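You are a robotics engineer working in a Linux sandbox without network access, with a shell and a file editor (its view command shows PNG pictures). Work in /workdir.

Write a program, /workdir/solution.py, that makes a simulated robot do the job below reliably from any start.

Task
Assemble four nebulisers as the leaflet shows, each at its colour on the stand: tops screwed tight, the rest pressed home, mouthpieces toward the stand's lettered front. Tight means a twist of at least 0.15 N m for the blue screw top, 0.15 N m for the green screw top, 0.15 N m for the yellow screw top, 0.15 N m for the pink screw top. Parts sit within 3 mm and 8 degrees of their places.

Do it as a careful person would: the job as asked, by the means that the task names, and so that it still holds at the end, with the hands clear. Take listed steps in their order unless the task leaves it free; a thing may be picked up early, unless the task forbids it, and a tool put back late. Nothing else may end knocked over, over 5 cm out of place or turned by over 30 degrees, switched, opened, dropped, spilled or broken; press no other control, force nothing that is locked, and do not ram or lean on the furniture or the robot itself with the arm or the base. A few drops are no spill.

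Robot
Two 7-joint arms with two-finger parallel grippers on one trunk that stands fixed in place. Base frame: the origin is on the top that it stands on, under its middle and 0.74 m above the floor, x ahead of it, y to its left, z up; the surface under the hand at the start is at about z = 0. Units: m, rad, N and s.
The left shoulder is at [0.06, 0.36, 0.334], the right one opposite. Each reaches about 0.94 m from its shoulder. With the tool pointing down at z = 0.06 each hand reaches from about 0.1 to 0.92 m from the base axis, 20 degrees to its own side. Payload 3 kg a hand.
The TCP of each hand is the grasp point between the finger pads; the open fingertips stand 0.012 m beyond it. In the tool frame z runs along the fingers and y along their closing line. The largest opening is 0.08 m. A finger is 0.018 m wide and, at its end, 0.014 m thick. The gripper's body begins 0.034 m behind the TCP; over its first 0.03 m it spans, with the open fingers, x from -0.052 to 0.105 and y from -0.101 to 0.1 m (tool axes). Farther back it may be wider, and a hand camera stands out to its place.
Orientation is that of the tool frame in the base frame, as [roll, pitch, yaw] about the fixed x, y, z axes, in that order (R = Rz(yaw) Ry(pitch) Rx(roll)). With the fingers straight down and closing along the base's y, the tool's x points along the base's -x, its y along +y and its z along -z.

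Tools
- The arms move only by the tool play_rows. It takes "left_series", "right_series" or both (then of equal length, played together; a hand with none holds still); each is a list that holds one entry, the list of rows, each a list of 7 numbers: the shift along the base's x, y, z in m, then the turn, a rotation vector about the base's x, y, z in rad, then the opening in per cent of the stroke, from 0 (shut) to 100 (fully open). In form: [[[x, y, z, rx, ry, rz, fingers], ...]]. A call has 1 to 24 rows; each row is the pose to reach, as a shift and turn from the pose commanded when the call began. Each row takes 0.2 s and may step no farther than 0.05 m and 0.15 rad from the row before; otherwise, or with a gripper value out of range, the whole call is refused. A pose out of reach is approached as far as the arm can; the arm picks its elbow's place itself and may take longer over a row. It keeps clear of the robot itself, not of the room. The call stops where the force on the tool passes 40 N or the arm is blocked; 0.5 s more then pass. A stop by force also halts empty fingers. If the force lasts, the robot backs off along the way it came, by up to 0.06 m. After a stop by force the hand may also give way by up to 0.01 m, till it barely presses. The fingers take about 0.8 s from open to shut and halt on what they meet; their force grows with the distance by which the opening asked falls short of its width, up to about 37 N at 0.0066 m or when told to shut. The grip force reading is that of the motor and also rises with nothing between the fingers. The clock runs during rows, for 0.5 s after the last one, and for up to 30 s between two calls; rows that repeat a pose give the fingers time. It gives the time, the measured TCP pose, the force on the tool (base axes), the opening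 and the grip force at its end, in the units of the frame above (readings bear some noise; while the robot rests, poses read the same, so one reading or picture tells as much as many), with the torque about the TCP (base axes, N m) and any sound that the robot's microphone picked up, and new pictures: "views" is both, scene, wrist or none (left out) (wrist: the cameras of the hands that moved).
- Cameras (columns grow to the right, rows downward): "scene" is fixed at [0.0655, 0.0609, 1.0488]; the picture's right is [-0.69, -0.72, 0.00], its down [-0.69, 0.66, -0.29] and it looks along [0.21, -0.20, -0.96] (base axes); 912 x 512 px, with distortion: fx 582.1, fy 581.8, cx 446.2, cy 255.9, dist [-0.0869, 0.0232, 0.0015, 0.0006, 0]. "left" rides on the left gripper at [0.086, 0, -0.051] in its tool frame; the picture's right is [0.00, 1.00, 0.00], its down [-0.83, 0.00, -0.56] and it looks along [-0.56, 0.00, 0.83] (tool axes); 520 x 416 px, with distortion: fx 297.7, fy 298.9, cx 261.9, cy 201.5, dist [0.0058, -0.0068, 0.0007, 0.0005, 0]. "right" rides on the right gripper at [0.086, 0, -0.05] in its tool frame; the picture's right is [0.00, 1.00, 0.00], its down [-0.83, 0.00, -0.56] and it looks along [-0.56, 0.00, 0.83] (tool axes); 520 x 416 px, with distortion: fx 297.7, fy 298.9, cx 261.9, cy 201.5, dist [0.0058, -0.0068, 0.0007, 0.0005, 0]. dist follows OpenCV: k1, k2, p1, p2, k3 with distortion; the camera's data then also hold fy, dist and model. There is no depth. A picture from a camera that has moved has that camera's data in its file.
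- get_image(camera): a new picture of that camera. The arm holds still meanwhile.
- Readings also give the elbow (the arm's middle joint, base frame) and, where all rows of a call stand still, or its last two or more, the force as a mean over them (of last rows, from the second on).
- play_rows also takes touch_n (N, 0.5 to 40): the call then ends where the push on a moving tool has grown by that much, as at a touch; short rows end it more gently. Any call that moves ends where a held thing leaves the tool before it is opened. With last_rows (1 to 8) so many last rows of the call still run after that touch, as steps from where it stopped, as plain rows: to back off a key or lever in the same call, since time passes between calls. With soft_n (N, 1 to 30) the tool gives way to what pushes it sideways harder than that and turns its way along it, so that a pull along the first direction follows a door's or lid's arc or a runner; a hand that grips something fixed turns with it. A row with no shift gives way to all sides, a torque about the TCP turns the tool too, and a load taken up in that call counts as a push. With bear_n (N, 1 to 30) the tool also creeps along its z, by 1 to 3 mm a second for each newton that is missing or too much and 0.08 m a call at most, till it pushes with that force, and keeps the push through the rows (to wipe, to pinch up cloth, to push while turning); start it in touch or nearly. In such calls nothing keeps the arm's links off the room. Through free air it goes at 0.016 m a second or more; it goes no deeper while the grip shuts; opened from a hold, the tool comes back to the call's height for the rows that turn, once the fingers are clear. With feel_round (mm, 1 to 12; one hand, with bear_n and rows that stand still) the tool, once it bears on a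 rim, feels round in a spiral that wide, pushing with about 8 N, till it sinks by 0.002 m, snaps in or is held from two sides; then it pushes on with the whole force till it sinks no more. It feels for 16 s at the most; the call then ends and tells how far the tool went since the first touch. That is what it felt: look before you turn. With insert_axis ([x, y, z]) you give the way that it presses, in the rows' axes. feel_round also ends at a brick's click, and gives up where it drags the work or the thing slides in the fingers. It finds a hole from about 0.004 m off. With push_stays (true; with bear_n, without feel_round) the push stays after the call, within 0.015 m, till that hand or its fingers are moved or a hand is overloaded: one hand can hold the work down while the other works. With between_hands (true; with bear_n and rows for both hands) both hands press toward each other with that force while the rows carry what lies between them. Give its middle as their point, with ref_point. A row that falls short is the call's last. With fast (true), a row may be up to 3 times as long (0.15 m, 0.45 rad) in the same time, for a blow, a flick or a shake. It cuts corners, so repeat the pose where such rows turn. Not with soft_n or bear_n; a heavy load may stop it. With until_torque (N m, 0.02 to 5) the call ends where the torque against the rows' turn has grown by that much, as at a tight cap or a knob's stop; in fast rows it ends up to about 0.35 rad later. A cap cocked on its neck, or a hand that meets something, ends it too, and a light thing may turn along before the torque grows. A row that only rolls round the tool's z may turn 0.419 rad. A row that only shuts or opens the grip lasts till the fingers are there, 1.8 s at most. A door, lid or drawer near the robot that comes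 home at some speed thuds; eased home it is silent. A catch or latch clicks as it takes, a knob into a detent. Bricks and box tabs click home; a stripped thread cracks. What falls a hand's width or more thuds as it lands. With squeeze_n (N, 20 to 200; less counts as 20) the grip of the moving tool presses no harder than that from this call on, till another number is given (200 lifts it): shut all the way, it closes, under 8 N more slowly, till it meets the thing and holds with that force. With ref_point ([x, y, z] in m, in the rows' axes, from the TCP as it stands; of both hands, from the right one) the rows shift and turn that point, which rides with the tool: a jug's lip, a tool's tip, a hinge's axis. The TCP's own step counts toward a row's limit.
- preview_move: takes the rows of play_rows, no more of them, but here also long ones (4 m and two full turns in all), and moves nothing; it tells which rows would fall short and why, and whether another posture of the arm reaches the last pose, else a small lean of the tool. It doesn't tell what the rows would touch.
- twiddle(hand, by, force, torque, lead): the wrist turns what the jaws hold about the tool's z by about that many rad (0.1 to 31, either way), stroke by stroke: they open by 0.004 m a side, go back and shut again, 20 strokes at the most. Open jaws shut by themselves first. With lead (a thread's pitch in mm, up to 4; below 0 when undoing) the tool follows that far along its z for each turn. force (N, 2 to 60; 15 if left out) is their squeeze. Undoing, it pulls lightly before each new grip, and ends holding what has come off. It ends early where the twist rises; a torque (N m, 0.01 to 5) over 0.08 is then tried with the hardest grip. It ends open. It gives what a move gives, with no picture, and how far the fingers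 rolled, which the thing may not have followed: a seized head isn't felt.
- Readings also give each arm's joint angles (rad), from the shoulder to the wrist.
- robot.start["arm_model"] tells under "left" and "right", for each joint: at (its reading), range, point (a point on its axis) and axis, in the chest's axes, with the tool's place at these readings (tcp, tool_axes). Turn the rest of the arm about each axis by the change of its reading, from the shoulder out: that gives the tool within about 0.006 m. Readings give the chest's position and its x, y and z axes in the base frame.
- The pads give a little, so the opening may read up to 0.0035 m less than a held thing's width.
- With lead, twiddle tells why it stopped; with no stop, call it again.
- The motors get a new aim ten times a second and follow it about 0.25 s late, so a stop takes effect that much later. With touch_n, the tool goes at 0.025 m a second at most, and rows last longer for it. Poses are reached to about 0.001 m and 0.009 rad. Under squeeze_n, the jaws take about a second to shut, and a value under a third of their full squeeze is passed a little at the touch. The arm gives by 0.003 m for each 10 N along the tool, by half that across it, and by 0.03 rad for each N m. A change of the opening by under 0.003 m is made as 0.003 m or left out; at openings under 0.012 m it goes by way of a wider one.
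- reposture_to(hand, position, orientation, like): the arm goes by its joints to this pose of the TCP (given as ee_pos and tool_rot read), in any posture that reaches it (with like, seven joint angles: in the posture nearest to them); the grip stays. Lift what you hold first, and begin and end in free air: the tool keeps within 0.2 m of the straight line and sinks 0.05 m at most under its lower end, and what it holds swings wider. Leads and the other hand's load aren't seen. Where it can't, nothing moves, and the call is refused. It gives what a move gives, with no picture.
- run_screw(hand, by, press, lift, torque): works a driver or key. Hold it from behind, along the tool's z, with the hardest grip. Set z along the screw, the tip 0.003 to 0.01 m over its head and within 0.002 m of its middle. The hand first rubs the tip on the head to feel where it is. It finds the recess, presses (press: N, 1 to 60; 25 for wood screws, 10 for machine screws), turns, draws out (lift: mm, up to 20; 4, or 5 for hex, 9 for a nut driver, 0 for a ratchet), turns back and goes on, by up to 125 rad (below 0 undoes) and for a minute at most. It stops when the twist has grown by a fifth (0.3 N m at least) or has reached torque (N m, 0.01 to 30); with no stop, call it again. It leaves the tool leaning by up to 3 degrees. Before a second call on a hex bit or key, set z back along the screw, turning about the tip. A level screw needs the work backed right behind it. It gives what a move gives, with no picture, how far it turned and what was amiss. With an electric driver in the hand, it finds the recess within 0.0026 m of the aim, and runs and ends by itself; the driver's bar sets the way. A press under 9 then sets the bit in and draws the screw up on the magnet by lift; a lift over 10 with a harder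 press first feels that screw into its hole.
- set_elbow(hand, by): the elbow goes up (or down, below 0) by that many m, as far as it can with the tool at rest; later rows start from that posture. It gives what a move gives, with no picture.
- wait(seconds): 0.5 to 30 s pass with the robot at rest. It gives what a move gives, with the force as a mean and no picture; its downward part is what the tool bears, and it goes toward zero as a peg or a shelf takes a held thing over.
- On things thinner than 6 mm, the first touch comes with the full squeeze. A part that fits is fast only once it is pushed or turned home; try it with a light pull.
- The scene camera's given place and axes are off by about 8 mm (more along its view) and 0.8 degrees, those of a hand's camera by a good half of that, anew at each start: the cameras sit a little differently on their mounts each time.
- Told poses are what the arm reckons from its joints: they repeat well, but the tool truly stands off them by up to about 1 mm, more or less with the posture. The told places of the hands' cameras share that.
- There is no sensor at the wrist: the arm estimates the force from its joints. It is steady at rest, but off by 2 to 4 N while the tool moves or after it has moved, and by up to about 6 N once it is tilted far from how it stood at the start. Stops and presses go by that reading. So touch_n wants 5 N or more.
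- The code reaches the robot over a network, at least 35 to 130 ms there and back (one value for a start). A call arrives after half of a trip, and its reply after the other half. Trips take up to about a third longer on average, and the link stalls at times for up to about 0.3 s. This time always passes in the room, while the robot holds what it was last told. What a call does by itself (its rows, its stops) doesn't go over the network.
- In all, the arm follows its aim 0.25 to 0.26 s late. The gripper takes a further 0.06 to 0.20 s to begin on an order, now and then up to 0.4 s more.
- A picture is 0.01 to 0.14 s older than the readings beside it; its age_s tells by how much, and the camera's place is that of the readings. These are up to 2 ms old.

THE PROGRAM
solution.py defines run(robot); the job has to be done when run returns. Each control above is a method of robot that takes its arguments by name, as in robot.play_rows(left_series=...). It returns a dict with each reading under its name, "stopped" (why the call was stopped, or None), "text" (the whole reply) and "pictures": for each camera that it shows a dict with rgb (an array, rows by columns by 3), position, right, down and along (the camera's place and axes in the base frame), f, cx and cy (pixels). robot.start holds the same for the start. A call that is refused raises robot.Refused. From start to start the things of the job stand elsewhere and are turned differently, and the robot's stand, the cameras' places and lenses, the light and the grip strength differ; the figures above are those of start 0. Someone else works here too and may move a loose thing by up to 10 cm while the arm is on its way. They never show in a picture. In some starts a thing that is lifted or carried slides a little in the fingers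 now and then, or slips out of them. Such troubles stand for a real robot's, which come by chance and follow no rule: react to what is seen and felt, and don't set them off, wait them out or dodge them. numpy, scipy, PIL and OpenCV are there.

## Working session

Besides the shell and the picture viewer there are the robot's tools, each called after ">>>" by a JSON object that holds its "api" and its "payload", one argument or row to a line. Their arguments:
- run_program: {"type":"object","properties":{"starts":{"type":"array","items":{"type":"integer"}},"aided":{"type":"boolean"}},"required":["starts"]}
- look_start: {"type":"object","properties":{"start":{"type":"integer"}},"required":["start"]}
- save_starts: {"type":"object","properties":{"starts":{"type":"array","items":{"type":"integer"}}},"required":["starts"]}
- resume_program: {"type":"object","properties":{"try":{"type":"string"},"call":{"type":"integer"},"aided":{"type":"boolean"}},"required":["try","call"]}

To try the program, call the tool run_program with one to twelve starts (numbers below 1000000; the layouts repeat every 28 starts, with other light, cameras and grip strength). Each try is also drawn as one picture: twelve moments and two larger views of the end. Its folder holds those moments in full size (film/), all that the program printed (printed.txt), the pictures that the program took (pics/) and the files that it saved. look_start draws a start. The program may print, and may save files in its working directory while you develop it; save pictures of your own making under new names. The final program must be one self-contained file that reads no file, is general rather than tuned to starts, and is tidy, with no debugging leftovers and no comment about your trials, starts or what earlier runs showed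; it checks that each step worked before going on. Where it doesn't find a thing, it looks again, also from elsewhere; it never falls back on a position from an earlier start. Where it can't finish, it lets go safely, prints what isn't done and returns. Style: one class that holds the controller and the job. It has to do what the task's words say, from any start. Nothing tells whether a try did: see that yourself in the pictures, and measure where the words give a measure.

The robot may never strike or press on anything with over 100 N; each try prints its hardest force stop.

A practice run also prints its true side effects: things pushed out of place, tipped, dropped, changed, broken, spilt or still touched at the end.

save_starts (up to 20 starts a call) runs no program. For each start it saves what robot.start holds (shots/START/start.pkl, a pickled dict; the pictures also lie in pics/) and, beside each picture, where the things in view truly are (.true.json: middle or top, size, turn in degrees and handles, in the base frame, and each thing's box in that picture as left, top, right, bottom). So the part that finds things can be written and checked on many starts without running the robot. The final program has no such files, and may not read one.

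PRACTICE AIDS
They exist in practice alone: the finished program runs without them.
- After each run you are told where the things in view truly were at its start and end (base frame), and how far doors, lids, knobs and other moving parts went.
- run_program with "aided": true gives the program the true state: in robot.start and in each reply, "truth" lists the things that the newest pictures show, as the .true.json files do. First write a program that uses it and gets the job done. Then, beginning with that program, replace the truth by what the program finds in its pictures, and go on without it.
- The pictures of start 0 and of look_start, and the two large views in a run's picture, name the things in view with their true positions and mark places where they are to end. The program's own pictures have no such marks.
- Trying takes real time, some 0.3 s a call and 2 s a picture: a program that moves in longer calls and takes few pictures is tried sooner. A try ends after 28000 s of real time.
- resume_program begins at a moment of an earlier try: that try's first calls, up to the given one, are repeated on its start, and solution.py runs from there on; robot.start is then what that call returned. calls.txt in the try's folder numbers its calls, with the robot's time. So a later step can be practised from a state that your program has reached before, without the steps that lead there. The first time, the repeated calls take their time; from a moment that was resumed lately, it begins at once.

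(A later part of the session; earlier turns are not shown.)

```bash
cd /workdir && cat src/70_job.py
```

```text
    # ---- Handling ----

    def reach(self, hand, p, R=None, within=0.0007):
        if not self.move(hand, p, R, within):
            raise RuntimeError("a pose is out of reach")

    def go(self, hand, q):
        if not self.travel(hand, q):
            raise RuntimeError("there is no clear way for the arm")

    def feel(self, hand, rise, touch=9, stride=0.002):
        """Go slowly up or down until something resists; tell whether it did."""
        return bool(self.play(hand, rise * UP, stride=stride, still=0, touch_n=touch))

    def rise(self, hand, height):
        self.move(hand, self.pose(hand)[0] + height * UP, within=0.01)

    def glances(self, hand):
        """Views from either side of where a hand stands, and from farther back if it leans."""
        (p, R), room, views = self.pose(hand), self.room(), []
        back = -0.06 * R[:, 2] * [1, 1, 0]
        for side in (1, -1):
            aside = 0.035 * side * R[:, 1]
            clear = (at for at in (p + back + aside, p + back, p + aside)
                     if self.hand_gap(at, R, self.width(hand), room) > 0.008
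                     and np.isfinite(self.chain(hand, [(p, R), (at, R)], room)[0]))
            self.move(hand, next(clear, p), R)
            views.append(self.look(hand))
        self.move(hand, p, R)
        return views

    def refit(self, views, part, reach):
        """Follow a part in close views; tell how far its foot or its tip was off."""
        fallen, others = tilt_of(part) > 0.05, self.things(part)
        tipping = 0.05 * (fallen or part.p[2] > 0.03)
        play = [0.01, 0.01, 0.002, tipping, tipping, 0.2 * (fallen or part.kind == "mouthpiece")]
        seen = self.fit(views, part, play, reach, others, swell=0.6)
        if seen.score < 0.55:
            tipped = self.fit(views, part, [0.01, 0.01, 0.004, 0.2, 0.2, play[5]], 0.01, others, rounds=9, swell=0.6)
            seen = tipped if tipped.score > seen.score + 0.2 else seen
        last = self.fit(views[-1:], seen, [0.001] * 3 + [0] * 3, 0.002, others, swell=1)
        if (last if last.seen > 20 else seen).score < 0.4:
            raise RuntimeError("a part is not where it was")
        self.sort_ends(views, seen)
        off = max(length(seen.p - part.p + height * (seen.R - part.R)[:, 2]) for height in (0, 0.04))
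        part.p, part.R = seen.p, seen.R
        return off

    def in_hand(self, view):
        """The held part as a view shows it."""
        twist = 0.02 * (self.held.kind == "mouthpiece" or abs(self.held.lean) > 0.1)
        play = [0.0005, 0.0003, 0.003, 0.003, 0.02, twist]
        return self.fit([view], view.held[0], play, 0.007, [self.stand], axes=view.R, rounds=9)

    def has_slid(self, view):
        """Make sure that the part is still held; tell whether it has slid, and follow it if so."""
        held = self.held
        if abs(self.width(held.hand) - held.width) > 0.005 + 0.1 * held.width:
            raise RuntimeError("the fingers don't hold the part as they should")
        seen = self.in_hand(view)
        before, now = (self.project(view, skin_of(part)[:, :3]) for part in (view.held[0], seen))
        slid = seen.score > 0.5 and length(now - before).max() > 5
        if slid:
            held.p, held.R, view.held = (seen.p - view.p) @ view.R, view.R.T @ seen.R, [seen]
        return slid

    def grip(self, way):
        """Look closely at a part and take hold of it; return False if the way has to be planned anew."""
        part, held, take, hand = way.part, way.held, way.take, way.held.hand
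        self.shunned.append((hand, take.p, take.R))
        self.fingers(hand, take.opening)
        if not self.travel(hand, take.q):
            return False
        views = self.glances(hand)
        for reach, within in ((0.01, 0.002), (0.003, 0.0005)):
            if self.refit(views, part, reach) > 0.005:
                self.shunned.pop()
                return False
            p, R = self.holding(held, part)
            above = max(0.01, skin_of(part)[:, 2].max() + 0.022 - p[2])
            if not self.move(hand, p + above * UP, turn("z", rotvec(R @ take.R.T)[2]) @ take.R, within):
                return False
            views += [self.look(hand)] if len(views) == 2 else []
        if self.feel(hand, -above, 12, 0.003):
            raise RuntimeError("the fingers met something on the way down")
        self.fingers(hand, 0)
        if abs(self.width(hand) - held.width) > 0.004:
            self.fingers(hand, take.opening)
            raise RuntimeError("the fingers missed the part")
        p, R = self.pose(hand)
        foot, axis = (part.p - p) @ R, part.R[:, 2] @ R
        # Closing, the fingers bring the part's axis into the plane midway between them.
        between = axis * [1, 0, 1] / length(axis * [1, 0, 1])
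        held.p = (foot - axis * (foot @ axis)) * [1, 0, 1] + between * (foot @ axis)
        held.R = spin(np.cross(axis, between)) @ R.T @ part.R
        self.parts = [other for other in self.parts if other is not part]
        self.held = held
        return True

    def carry(self, goals):
        """Take the held part over the handiest of the goals; return the way to put it there, and a view."""
        hand = self.held.hand
        for _ in range(5):
            put = self.put(self.held, goals, self.room(), self.joints(hand))
            if put is None:
                break
            if self.travel(hand, put.q):
                view = self.look(hand)
                if self.has_slid(view):
                    continue
                self.shunned.append((hand, put.p, put.R))
                return put, view
            self.shunned.append((hand, put.p, put.R))
        raise RuntimeError("there is nowhere to put the part")

    def let_go(self, part):
        """Open a little so that the part settles, then as far as it takes to back away along the fingers."""
        hand, self.held = self.held.hand, None
        self.parts.append(part)
        self.opening[hand] = self.width(hand) + 0.004
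        self.play(hand, still=4)
        (p, R), room = self.pose(hand), self.room()
        way_out = np.linspace(p, p - RETREAT * R[:, 2], 6)
        self.fingers(hand, max(np.linspace(self.width(hand) + 0.005, STROKE, 8), key=lambda opening: min(
            0.004, *(self.hand_gap(at, R, opening, room) for at in way_out)) - 0.02 * opening))
        self.move(hand, way_out[-1], within=0.01, stride=0.012)

    def set_down(self, goals):
        """Put the held part on the table and see how it stands."""
        hand = self.held.hand
        put, _ = self.carry(goals)
        self.reach(hand, put.p + 0.025 * UP, put.R, 0.002)
        self.feel(hand, -0.036, 6, 0.0015)
        part = self.carried()
        if tilt_of(part) < SETTLES[part.kind] + 0.15:
            toward = righted(part.R)
            rim = SKINS[part.kind][skin_of(part)[:, 2].argmin(), :3]
            part.p, part.R = part.p + (part.R - toward) @ rim, toward
        part.p[2] += self.ground(part.p)[2] - skin_of(part)[:, 2].min()
        self.let_go(part)
        self.refit([self.look(hand)], part, 0.008)

    def put_aside(self):
        """Set the held part down, upright if that can be done."""
        self.held.width = self.width(self.held.hand)
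        tilts = standing(self.held.kind) + [(tilt_of(self.carried()), 12), (np.pi / 2, 15)]
        self.set_down(partial(self.table_goals, self.places(), tilts))

    # ---- Assembling ----

    def sight_stand(self, views, reach):
        """Follow the stand in close views; tell whether it is where it was."""
        level = moved(self.stand, np.append(self.stand.p[:2], SLAB_TOP), self.stand.R)
        stand = self.fit(views, level, [0.005, 0.005, 0.001, 0, 0, 0.03], reach, self.parts)
        if stand.score > 0.45:
            self.stand = stand
        return stand.score > 0.45

    def sight_place(self, views, kind, colour):
        """A part's place as the nebuliser under it shows it."""
        stack = Record(**{**vars(self.stand), "colour": colour})
        return self.place_of(kind, colour, self.fit(views, stack, [0.001, 0.001, 0.0003, 0, 0, 0], 0.002, self.parts))

    def line_up(self, kind, colour, views):
        """Bring the held part over its place, just above the tip that it goes over."""
        place = self.sight_place(views, kind, colour)
        if kind != "mouthpiece" or self.held.fallen:
            place.R = righted(self.carried().R)
        place.p[2] += MOUTHS[kind] - SEATS[kind] + 0.005
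        self.reach(self.held.hand, *self.holding(self.held, place), 0.0004 if len(views) > 1 else 0.002)

    def proud(self, kind):
        """How far the held part is above its seat."""
        return self.carried().p[2] - SEATS[kind] - self.stand.p[2] + SLAB_TOP

    def insert(self, kind):
        """Lower the held part onto its place, feeling for it if need be; tell whether it went on."""
        hand = self.held.hand
        slack = 0.0075
        self.sounds = ""
        self.feel(hand, -self.proud(kind) - 0.005)
        if self.proud(kind) > slack:
            self.play(hand, still=5, bear_n=10, feel_round=3, insert_axis=[0, 0, -1])
            if self.proud(kind) < MOUTHS[kind] - SEATS[kind] - 0.002:
                self.feel(hand, -self.proud(kind) - 0.005)
        return self.proud(kind) < slack

    def relax(self, hand):
        """Take back most of the push that a press leaves in the arm."""
        self.play(hand, GIVE * max(0, self.now[hand + "_contact_force"][2] - 4) * UP)

    def resists(self, hand):
        """Whether the held part withstands a light pull."""
        before = self.pose(hand)[0][2]
        self.play(hand, 0.0035 * UP, stride=0.001, still=2)
        fast = self.pose(hand)[0][2] - before < 0.0014
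        self.play(hand, -0.0035 * UP)
        return fast

    def press(self, hand):
        """Press the held part down until it snaps home, harder if need be; tell whether it is fast."""
        if "snap" not in self.sounds:
            self.play(hand, still=12, bear_n=29, soft_n=4, insert_axis=[0, 0, -1])
            self.relax(hand)
        if "snap" not in self.sounds:
            self.feel(hand, -0.014, 32, 0.0006)
            self.relax(hand)
        return "snap" in self.sounds or self.resists(hand)

    def set_on(self, kind, colour):
        """Carry the held part to its place and put it on; press it home unless it is held from the side."""
        hand = self.held.hand
        for _ in range(5):
            put, view = self.carry(partial(self.seat_goals, kind, colour))
            before = self.place_of(kind, colour).p
            if not self.sight_stand([view], 0.008):
                self.regain_stand(hand)
            elif length(self.place_of(kind, colour).p - before) < 0.006:
                self.line_up(kind, colour, [view])
                views = [view, self.look(hand)]
                self.has_slid(views[1])
                if self.sight_stand(views[1:], 0.003) and self.sight_stand(views, 0.003):
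                    self.line_up(kind, colour, views)
                    if self.insert(kind) and (kind in ("cone", "top") or self.held.fallen or self.press(hand)):
                        return
                self.rise(hand, put.p[2] + put.rise - self.pose(hand)[0][2])
        raise RuntimeError("the part would not go on")

    def tighten(self, top):
        """Screw a top down by its skirt; tell whether the twist was reached."""
        room = self.room(without=top)
        height, width = SKIRT_GRIP
        p, ways = top.p + height * UP, []
        for yaw in YAWS:
            sweep = [(p - THREAD * UP, tool(yaw - by)) for by in (0, 0.4, 0.8, 1.2)]
            if min(self.hand_gap(*pose, width + 0.022, room) for pose in sweep) > 0.001:
                for change, hand in enumerate(self.hands()):
                    cost, q = self.chain(hand, [(p + 0.05 * UP, tool(yaw)), sweep[0], sweep[-1]], room)
                    ways.append((cost + change + self.dislike(hand, p, tool(yaw)), q, hand, yaw))
        cost, q, hand, yaw = min(ways, key=lambda way: way[0], default=[np.inf] * 4)
        if not np.isfinite(cost):
            raise RuntimeError("a top is out of reach for screwing")
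        self.shunned.append((hand, p, tool(yaw)))
        self.fingers(hand, width + 0.014)
        self.go(hand, q)
        self.refit(self.glances(hand), top, 0.005)
        p = top.p + height * top.R[:, 2]
        self.reach(hand, p + 0.02 * UP, tool(yaw))
        if self.feel(hand, -0.02, 12, 0.003):
            raise RuntimeError("the fingers met something on the way down")
        for _ in range(14):
            stopped = self.call("twiddle", hand=hand, by=1.0, force=20, torque=TWIST, lead=1000 * THREAD)
            self.opening[hand] = self.width(hand)
            if stopped:
                break
            p[2] = max(self.pose(hand)[0][2], SEATS["top"] + height - 0.001)
            self.reach(hand, p, tool(yaw))
        self.rise(hand, 0.06)
        return "torque asked for" in (stopped or "")

    def judge(self, kind, colour, part):
        """Look at a part that has been put on its place, and count its step as done if it sits right."""
        hand = self.hands()[0]
        near = length(self.pose(hand)[0] - part.p) < 0.12
        views = [self.look(hand)] if near else self.inspect(middle_of(part))
        if not (views and self.sight_stand(views, 0.005)):
            raise RuntimeError("the stand is not where it was")
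        place = self.sight_place(views, kind, colour)
        play = [0.001, 0.001, 0.004, 0.05, 0.05, 0.2 * (kind == "mouthpiece")]
        seen = self.fit(views, place, play, 0.005, self.things(part), swell=1)
        off = seen.p - place.p
        if seen.score < 0.35 or length(off[:2]) > 0.003 or off[2] > 0.003 or length(rotvec(seen.R @ place.R.T)) > 0.13:
            self.fast.discard((kind, colour))
            raise RuntimeError("the part doesn't sit right")
        self.parts = [other for other in self.parts if other is not part]
        self.seated.append((kind, colour))

    def advance(self, kind, colour):
        """Do the next thing that a step needs: make its part handy, put it on, screw it down or check it."""
        place = self.place_of(kind, colour)
        part = min((part for part in self.parts if (part.kind, part.colour) == (kind, place.colour)),
                   key=lambda part: length(part.p - place.p) + tilt_of(part), default=None)
        if part is None:
            raise RuntimeError("the part is not to be seen")
        placed = length(part.p - place.p) < 0.009 and tilt_of(part) < 0.2
        if placed and ((kind, colour) in self.fast or (kind == "top" and self.tighten(part))):
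            self.fast.add((kind, colour))
            self.judge(kind, colour, part)
            return
        self.fast.discard((kind, colour))
        goals = partial(self.seat_goals, kind, colour)
        way = self.best_way(part, goals)
        if not way:
            raise RuntimeError("the part is out of reach")
        if not self.grip(way):
            return
        if not (placed and way.part is part and self.resists(way.held.hand)):
            self.rise(way.held.hand, way.take.rise)
            if way.goals is not goals:
                self.set_down(way.goals)
                return
            self.set_on(kind, colour)
        if kind == "top" or way.held.fallen:
            self.let_go(self.carried())
        else:
            self.fast.add((kind, colour))
            self.let_go(self.place_of(kind, colour))

    # ---- The job ----

    def prepare(self):
        """Move a part that will be hard to take once the nebulisers have grown; tell whether one was tackled."""
        for part in self.parts if self.chores > 0 else []:
            way = (tilt_of(part) > 0.3 or self.hemmed_in(part)) and self.way_round(part)
            if way:
                self.chores -= 1
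                if self.grip(way):
                    self.rise(way.held.hand, way.take.rise)
                    self.set_down(way.goals)
                return True
        return False

    def wake(self):
        """Lift both hands and draw them back from the wall."""
        for hand in SIDE:
            x, y, z = self.pose(hand)[0]
            self.move(hand, np.array([min(x, 0.38), y, max(z, 0.34)]), within=0.01)

    def withdraw(self):
        """After a mishap: lift the hand clear, and see whether it still holds its part."""
        hand = self.hands()[0]
        self.stale = True
        with suppress(RuntimeError):
            self.play(hand, max(0, 0.17 - self.pose(hand)[0][2]) * UP, stride=0.02, still=4)
        if self.held and self.width(self.held.hand) < 0.004:
            self.held = None

    def do_step(self, kind, colour):
        """Keep at a step until it is done or patience runs out; tell whether it is done."""
        self.shunned, self.bumps = [], np.zeros((0, 4))
        patience, prepared = 36, False
        while (kind, colour) not in self.seated and patience > 0:
            patience -= 1
            try:
                if self.held:
                    self.put_aside()
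                if self.stale:
                    self.take_stock()
                prepared = prepared or not self.prepare()
                if prepared:
                    self.advance(kind, colour)
            except (RuntimeError, self.robot.Refused) as trouble:
                print(f"{colour} {kind}: {trouble}")
                patience -= 2
                self.withdraw()
        return (kind, colour) in self.seated

    def work(self):
        with suppress(RuntimeError):
            self.wake()
        for step in STEPS:
            if not self.do_step(*step):
                print("not done:", ", ".join(f"{colour} {kind}" for kind, colour in STEPS[len(self.seated):]))
                break
        with suppress(RuntimeError):
            if self.held:
                self.feel(self.held.hand, -self.pose(self.held.hand)[0][2], 6)
                self.let_go(self.carried())
        for hand in self.hands():
            with suppress(RuntimeError):
                self.travel(hand, self.rest[hand])


def run(robot):
    Nebulisers(robot).work()
```

```bash
cd /workdir && cat src/30_fit.py
```

```text
    # ---- Pictures ----

    def look(self, hand):
        """Take a picture with a hand's camera and split it into one signal for each colour."""
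        picture = self.robot.get_image(camera=hand)["pictures"][hand]
        rgb = np.asarray(picture["rgb"], np.float32)
        dull = rgb[::4, ::4].reshape(-1, 3)
        dull = dull[(np.ptp(dull, axis=1) < 0.25 * dull.max(1)) & (dull.min(1) > 35) & (dull.max(1) < 245)]
        if len(dull) > 500:
            self.casts[hand].append(np.median(dull / dull.mean(1, keepdims=True), axis=0))
        rgb = cv2.GaussianBlur(rgb / np.median(self.casts[hand], axis=0).astype(np.float32), (0, 0), 0.7)
        red, green, blue = cv2.split(rgb)
        chroma = (red - (green + blue) / 2 + 0.866j * (green - blue)).astype(np.complex64)
        signals, masks = {"white": rgb.mean(2)}, {}
        for colour, hue in HUES.items():
            own = chroma * np.complex64(np.exp(-1j * np.radians(hue)))
            signals[colour] = np.maximum(0, own.real - 0.9 * abs(own.imag))
            masks[colour] = ndimage.binary_fill_holes((own.real > 0.14 * rgb.max(2) + 4)
                                                      & (abs(own.imag) < 0.4 * own.real))
        tint = chroma / (rgb.max(2) + 15)
        p, R = self.pose(hand)
        left, _, right = np.linalg.svd(np.stack([picture[axis] for axis in ("right", "down", "along")], 1))
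        return Record(hand=hand, p=p, R=R, opening=self.width(hand), signals=signals, masks=masks,
                      tint=tint, at=np.array(picture["position"]), axes=left @ right,
                      focus=np.array([picture["f"], picture.get("fy", picture["f"])]),
                      middle=np.array([picture["cx"], picture["cy"]]), dist=picture.get("dist", np.zeros(5)),
                      held=[self.carried()] if self.held else [])

    def eye(self, view):
        """The calibrated place and axes of the camera that took a view."""
        lens = self.lens[view.hand]
        return view.at + view.axes @ lens[:3], view.axes @ spin(lens[3:6])

    def project(self, view, points):
        """Pixels (column, row) of points; those behind the camera land far outside."""
        at, axes = self.eye(view)
        lens = self.lens[view.hand]
        seen = (points - at) @ axes
        x, y = np.moveaxis(np.clip(seen[..., :2] / np.maximum(seen[..., 2:], 1e-4), -2, 2), -1, 0)
        k1, k2, p1, p2 = view.dist[:4]
        square = x * x + y * y
        gain = 1 + k1 * square + k2 * square ** 2 + 2 * (p1 * y + p2 * x)
        bent = np.stack([x * gain + p2 * square, y * gain + p1 * square], -1)
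        return bent * view.focus * (1 + lens[6]) + view.middle + lens[7:9]

    def in_sight(self, view, points, pixels, border=3):
        """Which points lie in the picture and aren't behind the fingers."""
        size = view.signals["white"].shape[::-1]
        clear = ((pixels > border) & (pixels < np.subtract(size, border + 1))).all(-1)
        low = clear & (pixels[:, 1] > 0.62 * size[1])
        start = (self.eye(view)[0] - view.p) @ view.R
        ray = (points[low] - view.p) @ view.R - start
        middle, half = self.hand_boxes(view.opening + 0.0045)
        half = half + 0.002
        sides = (np.stack([middle - half, middle + half])[:, None, -6:] - start) / (ray[:, None] + 1e-12)
        enter, leave = sides.min(0).max(-1), sides.max(0).min(-1)
        clear[low] = ~((enter < leave) & (enter < 0.99)).any(-1)
        return clear

    @staticmethod
    def sample(image, pixels):
        return ndimage.map_coordinates(image, [pixels[..., 1], pixels[..., 0]], order=1, mode="nearest")

    # ---- Fitting outlines ----

    def pieces(self, thing):
        """A thing's convex pieces with their colours; the stand has its labels and what is seated."""
        if thing.kind != "stand":
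            return [(thing.colour, piece) for piece in SHAPES[thing.kind]]
        found = list(zip(COLOURS, SHAPES["stand"]))
        for kind, colour in self.seated:
            if kind != "cone":
                found += [(colour, piece + PEGS[colour] + (SEATS[kind] - SLAB_TOP) * UP) for piece in SHAPES[kind]]
        return found

    def hulls(self, view, thing):
        """For each piece of a thing that shows: its colour, and its outline in space and in the picture."""
        found = []
        for colour, piece in self.pieces(thing):
            points = piece @ thing.R.T + thing.p
            pixels = self.project(view, points)
            corners = cv2.convexHull(pixels.astype(np.float32), returnPoints=False)[:, 0]
            if len(corners) > 2 and (abs(pixels - view.middle) < view.middle).all(1).any():
                found.append((colour, points[corners], pixels[corners]))
        return found

    @staticmethod
    def beyond(pixels, hull):
        """How far pixels lie outside a convex outline; negative inside."""
        if not ((pixels > hull.min(0) - 1) & (pixels < hull.max(0) + 1)).all(1).any():
            return np.ones(len(pixels))
        side = np.roll(hull, -1, 0) - hull
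        normal = side[:, ::-1] * [1, -1] / (length(side)[:, None] + 1e-9)
        return (pixels @ normal.T - (hull * normal).sum(1)).max(1)

    def covers(self, view, thing, others):
        """Outlines of the pieces of other things that may hide a thing or merge with it."""
        at = self.eye(view)[0]
        depth = np.inf if thing.kind == "stand" else length(middle_of(thing) - at)
        return [hull for other in [*others, *view.held] if other is not thing
                for colour, points, hull in self.hulls(view, other)
                if colour == thing.colour or length(points.mean(0) - at) < depth]

    def outline(self, view, thing, covers=()):
        """Visible points along a thing's outline: places, pixels, outward normals and colours."""
        hulls = self.hulls(view, thing)
        found, colours = [np.zeros((0, 7))], []
        for colour, points, pixels in hulls:
            if thing.colour not in (None, colour):
                continue
            side = np.roll(pixels, -1, 0) - pixels
            ends = np.cumsum(length(side))
            along = np.arange(1, ends[-1], max(2, ends[-1] / 120))
            k = np.searchsorted(ends, along)
            share = 1 - (ends[k] - along) / length(side[k])
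            places = points[k] + share[:, None] * (points[(k + 1) % len(points)] - points[k])
            spots = self.project(view, places)
            normals = side[k, ::-1] * [1, -1] / length(side[k])[:, None]
            keep = self.in_sight(view, places, spots)
            for _, _, hull in hulls:
                if hull is not pixels:
                    keep &= self.beyond(spots + 0.4 * normals, hull) > 0
            for hull in covers:
                keep &= (self.beyond(spots, hull) > 0.5) & (self.beyond(spots + 2 * normals, hull) > 0.5)
            found.append(np.column_stack([places, spots, normals])[keep])
            colours += [colour] * keep.sum()
        found = np.vstack(found)
        return found[:, :3], found[:, 3:5], found[:, 5:], np.array(colours)

    def edges(self, view, spots, normals, colours, reach):
        """How far out along each normal an edge of the right colour lies, and whether there is one."""
        steps = np.arange(-reach - 2, reach + 2.01, 0.5)
        lines = spots[:, None] + normals[:, None] * steps[:, None]
        values = np.zeros(lines.shape[:2])
        for colour in set(colours):
            values[colours == colour] = self.sample(view.signals[colour], lines[colours == colour])
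        inner, outer = values[:, :-4], values[:, 4:]
        if "white" in set(colours):
            drop = np.maximum(inner - outer, 0.6 * (outer - inner))
        else:
            drop = (inner - outer) * np.clip(1.3 - 1.3 * outer / (inner + 1), 0.1, 1) ** (reach > 2.5)
        peaks = (drop[:, 1:-1] >= drop[:, :-2]) & (drop[:, 1:-1] > drop[:, 2:])
        steps = steps[2:-2]
        liking = np.sqrt(np.maximum(drop[:, 1:-1], 0)) * peaks / (1 + (steps[1:-1] / (reach + 1)) ** 2)
        best = liking.argmax(1) + 1
        strength = drop[np.arange(len(drop)), best]
        weight = np.maximum(0, drop - 0.6 * strength[:, None]) * (abs(steps - steps[best][:, None]) < 1.6)
        return (weight @ steps) / (weight.sum(1) + 1e-9), (liking.max(1) > 0) & (strength > 4)

    def fit(self, views, thing, play, reach, others=(), axes=np.eye(3), rounds=6, swell=0.3, shake=0.0, lens=False):
        """A copy of a thing moved onto its edges in the views, with the share of them that agree.

        play is how far it may shift and turn about the axes, reach how far off it may be, swell by how
        many pixels all its edges may be biased, and shake how far each view may have been from its told
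        place. With lens, the camera is calibrated as well.
        """
        fitted, views = Record(**vars(thing)), [Record(**vars(view)) for view in views]
        covers = [self.covers(view, thing, others) for view in views]
        hand = views[0].hand
        slack = 1e-9 + np.concatenate([play, LENS_PLAY if lens else [0] * 9 + [swell], [shake] * 3 * len(views)])
        state = np.zeros(len(slack))
        if lens:
            state[6:16] = self.lens[hand]
        for share in np.clip(np.linspace(1, -0.4, rounds), 0, 1) ** 1.5:
            slopes, misses, weights, agreed = [], [], [], []
            for i, view in enumerate(views):
                places, spots, normals, colours = self.outline(view, fitted, covers[i])
                at, camera = self.eye(view)
                seen = (places - at) @ camera
                span = float(np.clip(np.round(share * reach * view.focus[0] / length(fitted.p - at)), 2, 24))
                miss, found = self.edges(view, spots, normals, colours, span)
                miss = miss - self.lens[view.hand][9] - (0 if lens else state[15])
                flat = normals * view.focus / seen[:, 2:]
                pull = np.column_stack([flat, -(flat * seen[:, :2]).sum(1) / seen[:, 2]])
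                push = pull @ camera.T
                slope = np.zeros((len(miss), len(slack)))
                slope[:, :16] = np.column_stack([
                    push @ axes, np.cross(places - fitted.p, push) @ axes, -pull, np.cross(pull, seen),
                    (normals * (spots - view.middle)).sum(1), normals, np.ones(len(miss))])
                slope[:, 16 + 3 * i:19 + 3 * i] = -push
                slopes.append(slope * slack)
                misses.append(miss)
                weights.append(found / (1 + (miss / (0.35 * span)) ** 2) ** 2)
                agreed.append(found & (abs(miss) < np.maximum(1, 0.0005 * view.focus[0] / seen[:, 2])))
            slopes, misses, weights = np.vstack(slopes), np.concatenate(misses), np.concatenate(weights)
            step = slack * np.linalg.solve(slopes.T * weights @ slopes + np.eye(len(slack)),
                                           slopes.T @ (weights * misses) - state / slack)
            state += step
            fitted.p, fitted.R = fitted.p + axes @ step[:3], spin(axes @ step[3:6]) @ fitted.R
            if lens:
                self.lens[hand] = state[6:16].copy()
            for view, shift in zip(views, step[16:].reshape(-1, 3)):
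                view.at = view.at + shift
        fitted.seen = sum(map(len, agreed))
        fitted.score = sum(map(np.sum, agreed)) / (fitted.seen + 5)
        return fitted
```

```bash
cd /workdir && cat src/40_find.py src/50_survey.py
```

```text
    # ---- Finding things ----

    def plan(self, views, images, height):
        """Images of the views laid on a level plane; nan where a view doesn't show a cell."""
        points = (GRID + height * UP).reshape(-1, 3)
        layers = np.full((len(views), len(points)), np.nan, np.float32)
        for layer, view, image in zip(layers, views, images):
            near = np.flatnonzero(length(points - view.at) < 0.6)
            pixels = self.project(view, points[near])
            shown = self.in_sight(view, points[near], pixels)
            column, row = np.round(pixels[shown]).astype(int).T
            layer[near[shown]] = image[row, column]
        return layers.reshape((len(views),) + GRID.shape[:2])

    def consensus(self, views, images, height):
        """The mean of the images on a level plane, played down where few views show a cell."""
        layers = self.plan(views, images, height)
        return np.nansum(layers, 0) / (np.isfinite(layers).sum(0) + 0.5)

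    def hidden(self, view):
        """An image that is nan where known things show, and zero elsewhere."""
        image = np.zeros(view.signals["white"].shape, np.uint8)
        for thing in self.things():
            for _, _, hull in self.hulls(view, thing):
                cv2.fillConvexPoly(image, np.round(hull).astype(np.int32), 1)
        return np.where(cv2.dilate(image, np.ones((7, 7))), np.nan, 0)

    @staticmethod
    def peaks(score, least, most, apart):
        """The places of the highest peaks on the grid."""
        cells = np.argwhere((score == ndimage.maximum_filter(score, 3)) & (score > least))
        spots = []
        for i, j in sorted(cells, key=lambda cell: -score[tuple(cell)]):
            if len(spots) < most and all(length(GRID[i, j] - spot) > apart for spot in spots):
                spots.append(GRID[i, j])
        return spots

    def labels(self, view):
        """Colours and places of the patches in a view that have about a label's size."""
        at, axes = self.eye(view)
        found = []
        for colour in COLOURS:
            _, _, stats, middles = cv2.connectedComponentsWithStats(view.masks[colour].astype(np.uint8))
            for area, pixel in zip(stats[1:, 4], middles[1:]):
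                ray = axes @ np.append((pixel - view.middle) / view.focus, 1)
                depth = (SLAB_TOP - at[2]) / ray[2]
                if depth > 0 and 0.00015 < area * depth ** 2 / view.focus.prod() / -ray[2] < 0.0008:
                    found.append((colour, at + depth * ray))
        return found

    def find_stand(self, views):
        """The stand as pairs of its labels suggest it and all its edges confirm it, or None."""
        guesses = []
        for view in views:
            for (one, here), (other, there) in combinations(self.labels(view), 2):
                apart = (PEGS[other] - PEGS[one])[0]
                if one != other and abs(length(there - here) - abs(apart)) < 0.012:
                    along = (there - here) / apart
                    R = turn("z", np.arctan2(along[1], along[0]))
                    p = (here + there - R @ (label(one) + label(other)).mean(0)) / 2
                    guess = Record(kind="stand", colour=None, p=p, R=R)
                    guesses.append(self.fit([view], guess, [0.01, 0.01, 0.01, 0, 0, 0.1], 0.006))
        best = max(guesses, key=lambda guess: guess.score ** 3 * guess.seen, default=None)
        return moved(best, np.append(best.p[:2], SLAB_TOP), best.R) if best and best.score > 0.55 else None

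    def find_leaflet(self, views):
        """Find the leaflet by its lower edge and corners, where the bright paper meets the darker table."""
        layers = self.plan(views, [np.log(view.signals["white"] + 10) for view in views], 0)
        layers = ndimage.correlate(layers, np.full((1, 5, 5), 1 / 25))
        half, steps = int(LEAFLET_WIDTH / 2 / CELL) - 3, []
        for side in (1, -1, 0):
            outside = np.roll(layers, 7, axis=1)
            step = layers - (np.maximum(outside, np.roll(layers, -7 * side, axis=2)) if side else outside)
            step = np.nansum(step, 0) / (np.isfinite(step).sum(0) + 0.2) * ~self.on_slab(GRID, 0.03)
            steps.append(np.roll(step, -side * half, axis=1))
        *corners, edge = [ndimage.maximum_filter(step, (9, 3)) for step in steps]
        ahead = (GRID[..., 0] > 0.35) & (abs(GRID[..., 1]) < 0.3)
        score = np.minimum(np.minimum(*corners), ndimage.percentile_filter(edge, 15, (1, 2 * half))) * ahead
        if score.max() > 0.14:
            row, column = np.unravel_index(score.argmax(), score.shape)
            nearer = min(step[row - 4:row + 5, column].argmax() for step in steps[:2]) + row - 4
            self.furnish(GRID[nearer, 0, 0] - 4 * CELL, GRID[0, column, 1], 0.015)

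    def open_cells(self):
        """The cells of the grid that neither the robot nor the leaflet takes up."""
        x, y = GRID[..., 0], GRID[..., 1]
        free = length(GRID) > 0.07
        for shoulder in SHOULDER.values():
            free &= np.hypot(np.maximum(0, x - shoulder[0]), y - shoulder[1]) > 0.09
        return free & ((x < self.bay.x + 0.01) | (abs(y - self.bay.y) > LEAFLET_WIDTH / 2 + self.bay.doubt))

    def find_clutter(self, views):
        """Find the trays' rims, coloured things that are no parts, and level places."""
        free = self.open_cells()
        known = [self.hidden(view) for view in views]
        slopes = [abs(self.slope(view)) / (view.signals["white"] + 40) for view in views]
        rough = self.consensus(views, [np.minimum(1, slope / 0.5) + gone for slope, gone in zip(slopes, known)], 0.01)
        rims = np.zeros(rough.shape, np.uint8)
        lines = cv2.HoughLinesP(((rough > 0.5) & free).astype(np.uint8), 1, np.pi / 360, 30, None, 40, 6)
        for line in [] if lines is None else lines[:, 0].tolist():
            cv2.line(rims, line[:2], line[2:], 1)
        found = [balls(GRID[rims > 0] + 0.011 * UP, 0.001)[::2]]
        tinted = [(abs(view.tint) > 0.22) + gone for view, gone in zip(views, known)]
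        heap = free
        for height in (0.01, 0.028, 0.045):
            heap = ndimage.binary_opening(heap & (self.consensus(views, tinted, height) > 0.6), np.ones((7, 7)))
            found.append(balls(GRID[::4, ::4][heap[::4, ::4]] + height * UP, 0.005))
        self.clutter = np.vstack(found)
        plain = [(slope < 0.2) & (abs(view.tint) < 0.09) for view, slope in zip(views, slopes)]
        plain = ndimage.binary_closing(self.consensus(views, plain, 0.002) > 0.62) & (rims == 0) & free
        self.level = ndimage.distance_transform_edt(plain) * CELL > 0.028

    @staticmethod
    def slope(view):
        return cv2.Sobel(view.signals["white"], -1, 1, 0) + 1j * cv2.Sobel(view.signals["white"], -1, 0, 1)

    def grain(self, view):
        """The colourless edges of a view, as complex numbers that turn twice as fast as the edges do."""
        slope = self.slope(view)
        return slope ** 2 / (abs(slope) ** 2 + 400) * (abs(view.tint) < 0.15)

    def rings(self, view, radius, height):
        """How much each pixel of a view from above looks like the middle of a colourless ring."""
        grain = self.grain(view)
        radius *= view.focus[0] / (view.at[2] - height)
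        steps = np.arange(-int(radius) - 2, int(radius) + 3)
        spokes = steps + 1j * steps[:, None]
        ring = np.exp(-(abs(spokes) - radius) ** 2)
        ring = ring / ring.sum() * np.exp(2j * np.angle(spokes))
        return cv2.dilate(cv2.filter2D(grain.real, -1, ring.real) + cv2.filter2D(grain.imag, -1, ring.imag), None)

    def rods(self, view):
        """How much each pixel of a view from above looks like the middle of a lying cone, and not like a rim."""
        grain, steps, scores = self.grain(view), np.arange(-40, 41) * view.at[2] / view.focus[0], []
        for heading in np.exp(-1j * YAWS[:12]):
            spots = (steps + 1j * steps[:, None]) * heading
            along, across = abs(spots.real), abs(spots.imag)
            lines = np.exp(-((across - 0.007) / 0.0015) ** 2)
            sides, onward = lines * (along < 0.014), lines * (abs(along - 0.033) < 0.009)
            ends = np.exp(-((along - 0.0195) / 0.002) ** 2) * (across < 0.005)
            lengthwise = -(grain * heading ** 2).real
            scores.append(cv2.filter2D(lengthwise, -1, sides / sides.sum() - 0.6 * ends / ends.sum())
                          - cv2.filter2D(np.maximum(lengthwise, 0), -1, onward / onward.sum()))
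        return cv2.dilate(np.max(scores, axis=0), None)

    def candidates(self, views, colour, fallen):
        """The places where parts of a colour may stand, or lie if fallen."""
        def seen(images, height):
            return self.consensus(views, [image + self.hidden(view) for view, image in zip(views, images)], height)

        free = self.open_cells()
        if colour != "white":
            score = seen([view.masks[colour] for view in views], 0.016)
            return self.peaks(ndimage.gaussian_filter(score, 2) * free, 0.4, 8, 0.025)
        if fallen:
            rods = [self.rods(view) for view in views]
            score = np.where(self.on_slab(GRID), seen(rods, SLAB_TOP + 0.009), seen(rods, 0.011))
            return self.peaks(score * free, 0.5, 6, 0.015)
        score = sum(seen([self.rings(view, radius, height) for view in views], height)
                    for radius, height in ((0.0063, 0.038), (0.0107, 0.004)))
        return self.peaks(score * free, 0.5, 10, 0.015)

    def on_slab(self, points, margin=0.0):
        return (abs((points - self.stand.p) @ self.stand.R)[..., :2] < SLAB_HALF + margin).all(-1)

    def ground(self, spot):
        """The spot on the stand's slab, or else between the table's top and a tray's floor."""
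        return np.append(spot[:2], SLAB_TOP if self.on_slab(spot) else 0.75 * TRAY_FLOOR)

    def headings(self, views, part, spot):
        """A part turned about the vertical round a spot, in the ways that best cover its colour if it has one."""
        turns = turn("z", YAWS)
        if part.colour == "white":
            return [moved(part, spot + R @ (part.p - spot), R @ part.R) for R in turns]
        shifts = spot + lattice((-0.012, 0.012, 7), (-0.012, 0.012, 7), (0, 0, 1))
        points = ((skin_of(part)[::5, :3] - spot) @ turns.swapaxes(1, 2))[:, None] + shifts[:, None]
        cover = sum(self.sample(view.masks[part.colour].astype(np.float32), self.project(view, points)).mean(-1)
                    for view in views)
        return [moved(part, shifts[cover[i].argmax()] + turns[i] @ (part.p - spot), turns[i] @ part.R)
                for i in np.argsort(-cover.max(1))[:3]]

    def guesses(self, views, kind, colour, spot, fallen):
        """The best fit of a part at a spot, upright or in its other ways of resting."""
        spot = self.ground(spot)
        views = [view for view in views if self.in_sight(view, spot[None], self.project(view, spot[None]), 8)[0]]
        views = sorted(views, key=lambda view: length(view.at - spot))[:5]
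        if len(views) < 2:
            return []
        fits = []
        for tilt, roll in np.radians(RESTS[kind]) if fallen else [(0, 0)]:
            part = resting(kind, colour, spot, turn("y", tilt) @ turn("z", roll))
            turning = kind == "mouthpiece" or np.sin(tilt) > 0.1
            if turning:
                starts = [(start, 0.006) for start in self.headings(views, part, spot)]
            else:
                starts = ([(moved(part, part.p + 0.005 * side, part.R), 0.008) for side in CIRCLE[::8]]
                          + [(moved(part, part.p + by * UP, part.R), 0.003) for by in (-0.003, 0.001)])
            fits += [self.fit(views[:3], start, [0.01, 0.01, 0.001, 0, 0, 0.5 * turning], reach, rounds=4)
                     for start, reach in starts]
        play = [0.005, 0.005, 0.003, 0.2 * fallen, 0.2 * fallen, 0.2 * (fallen or kind == "mouthpiece")]
        for keep, reach, others in ((3 + 2 * fallen, 0.003 + 0.003 * fallen, ()), (1, 0.003, self.things())):
            fits = [self.fit(views, guess, play, reach, others, shake=SHAKE)
                    for guess in sorted(fits, key=lambda guess: -guess.score)[:keep]]
        best = fits[0]
        sunk = spot[2] - skin_of(best)[:, 2].min()
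        best.p = best.p + sunk * UP
        return [best] if abs(sunk) < 0.008 else []

    def sort_ends(self, views, part):
        """Turn a cup round if its mouth, dark between a bright nozzle and rim, shows where its foot was thought."""
        axis, tall, evidence = part.R[:, 2], 2 * MIDDLES["cup"][2], 0
        rings = np.multiply.outer([0.0008, 0.007, 0.011, 0.016], CIRCLE @ part.R.T).reshape(-1, 3)
        for view, (end, side) in product(views, ((part.p, -1), (part.p + tall * axis, 1))):
            facing = side * axis @ (view.at - end) / length(view.at - end)
            pixels = self.project(view, end + rings)
            if facing > 0.15 and self.in_sight(view, end + rings, pixels).all():
                nozzle, *inside, rim = np.log(self.sample(view.signals["white"], pixels) + 5).reshape(4, -1)
                evidence += side * facing * (nozzle.mean() + np.median(rim) - 2 * np.percentile(inside, 25) - 0.8)
        if part.kind == "cup" and evidence < -0.1:
            part.p, part.R = part.p + tall * axis, part.R @ turn("x", np.pi)

    def missing(self):
        """Kinds and colours of the parts that are neither seated nor found."""
        wanted = [(kind, "white" if kind == "cone" else colour) for kind, colour in STEPS
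                  if (kind, colour) not in self.seated]
        for part in self.parts:
            if (part.kind, part.colour) in wanted:
                wanted.remove((part.kind, part.colour))
        return wanted

    def find_parts(self, views, close=()):
        """Find the loose parts anew, first those that stand; return the spots that want a closer look."""
        self.parts, doubts, every = [], [], [*views, *close]
        due = self.place_of(*STEPS[len(self.seated)])
        for colours in (COLOURS, ["white"]):
            for fallen, least in ((False, 0.6), (True, 0.5)):
                fits = []
                for colour in colours:
                    kinds = sorted({kind for kind, own in self.missing() if own == colour})
                    for spot in self.candidates(views, colour, fallen) if kinds else []:
                        for kind in kinds:
                            fits += self.guesses(every, kind, colour, spot, False)
                            fits += self.guesses(every, kind, colour, spot, True) if fallen else []
                    if fallen and colour == due.colour and due.kind in kinds:
                        fits.append(self.fit(every, due, [0.002, 0.002, 0.006, 0.1, 0.1, 0], 0.008, self.things(),
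                                             shake=SHAKE))
                limit = len(doubts) + 2 + sum(colour in colours for _, colour in self.missing())
                for fit in sorted(fits, key=lambda fit: -fit.score):
                    middle = middle_of(fit)
                    taken = (fit.score > least and (fit.kind, fit.colour) in self.missing()
                             and all(length(middle - middle_of(part)) > 0.02 for part in self.parts))
                    if taken:
                        self.sort_ends(every, fit)
                        self.parts.append(fit)
                    unsure = fit.score > 0.3 if fallen else taken and fit.score < 0.66
                    if unsure and len(doubts) < limit and all(length(middle - spot) > 0.04 for spot in doubts):
                        doubts.append(middle)
        return doubts

    # ---- Looking round ----

    @staticmethod
    def aim(target, distance, yaw, pitch=0.0):
        """The pose in which a hand's camera faces a target; a pitch of zero looks straight down."""
        R = tool(yaw, CAMERA_LEAN - pitch)
        return target - R @ (distance * turn("y", -CAMERA_LEAN)[:, 2] + CAMERA_AT), R

    def visit(self, hand, poses):
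        """A list of the view from the handiest of the poses, or an empty one."""
        room = self.room()
        ways = [self.chain(hand, [pose], room) for pose in poses if self.hand_gap(*pose, STROKE, room) > 0.015]
        for _, q in sorted(ways, key=lambda way: way[0])[:3]:
            if q is not None and self.travel(hand, q):
                return [self.look(hand)]
        return []

    def hands(self):
        """Both hands, the one that isn't resting first."""
        return sorted(SIDE, key=lambda hand: -length(self.joints(hand) - self.rest[hand]))

    def inspect(self, target, distance=0.22, hands=None):
        """Views of a point from three sides, by the nearer hand if it can."""
        views = []
        for hand in hands or sorted(SIDE, key=lambda hand: length(target - SHOULDER[hand])):
            for away, pitch in ((distance, 0.08 / distance), (distance, -0.3), (1.4 * distance, 0.8)):
                for side in YAWS[::8]:
                    if len(views) < 3:
                        views += self.visit(hand, [self.aim(target, away, side + by, pitch)
                                                   for by in (0, 0.3, -0.3, 0.6, -0.6)])
        return views

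    def survey(self, shift, height):
        """Views of the whole table from above."""
        views = []
        for hand in self.hands():
            self.fingers(hand, STROKE)
            for x, y in ((0.3, 0.02), (0.42, 0.22), (0.38, 0.46), (0.22, 0.48), (0.22, 0.22)):
                target = np.array([x + shift[0], (y + shift[1]) * SIDE[hand] - 0.05, 0])
                views += self.visit(hand, [self.aim(target, height, yaw) for yaw in YAWS[::2]])
        return views

    def calibrate(self, hand, views):
        """Calibrate a hand's camera on the stand's labels, seen from all round."""
        views = [view for view in views if view.hand == hand]
        heading = rotvec(self.stand.R)[2]
        for yaw in heading + YAWS[::6]:
            views += self.visit(hand, [(self.stand.p + 0.11 * UP, tool(yaw + by)) for by in (0.3, -0.3, 0)])
        for yaw in heading + YAWS[6::12]:
            views += self.visit(hand, [self.aim(self.stand.p, 0.22, yaw + by) for by in (0, -0.5, 0.5)])
        for reach in (0.014, 0.002):
            stand = self.fit(views, self.stand, [0.01, 0.01, 0.0003, 0, 0, 0.05], reach, rounds=8, shake=SHAKE, lens=True)
            self.stand = moved(stand, np.append(stand.p[:2], SLAB_TOP), stand.R)
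        if self.stand.score < 0.85:
            self.lens[hand] = np.zeros(10)
            raise RuntimeError("the stand's labels don't agree between the views")

    def regain_stand(self, hand):
        """Find the stand again from farther off."""
        views = self.inspect(self.stand.p, 0.38, [hand])
        stand = self.find_stand(views)
        if stand is None:
            raise RuntimeError("the stand is not to be seen")
        self.stand = self.fit(views, stand, [0.01, 0.01, 0.0003, 0, 0, 0.05], 0.006)

    def take_stock(self):
        """Find the stand and the parts, looking again from elsewhere for what is missing."""
        views, close = [], []
        for shift, height in (((0, 0), 0.36), ((-0.07, 0.12), 0.32), ((0.05, -0.1), 0.3)):
            views += self.survey(shift, height)
            stand = self.find_stand(views)
            if stand is None:
                continue
            self.stand = stand
            self.find_leaflet(views)
            for hand in self.hands():
                if not self.lens[hand].any():
                    self.calibrate(hand, views)
            self.stand = self.fit(views, self.stand, [0.01, 0.01, 0.0003, 0, 0, 0.05], 0.006)
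            doubts = self.find_parts(views, close)
            self.find_clutter(views)
            if doubts:
                close += [view for spot in doubts for view in self.inspect(spot)]
                self.find_parts(views, close)
                self.find_clutter(views)
            self.stale = False
            if not self.missing() and self.bay.doubt < 0.1:
                return
        if self.stale:
            raise RuntimeError("the stand is not to be seen")
```

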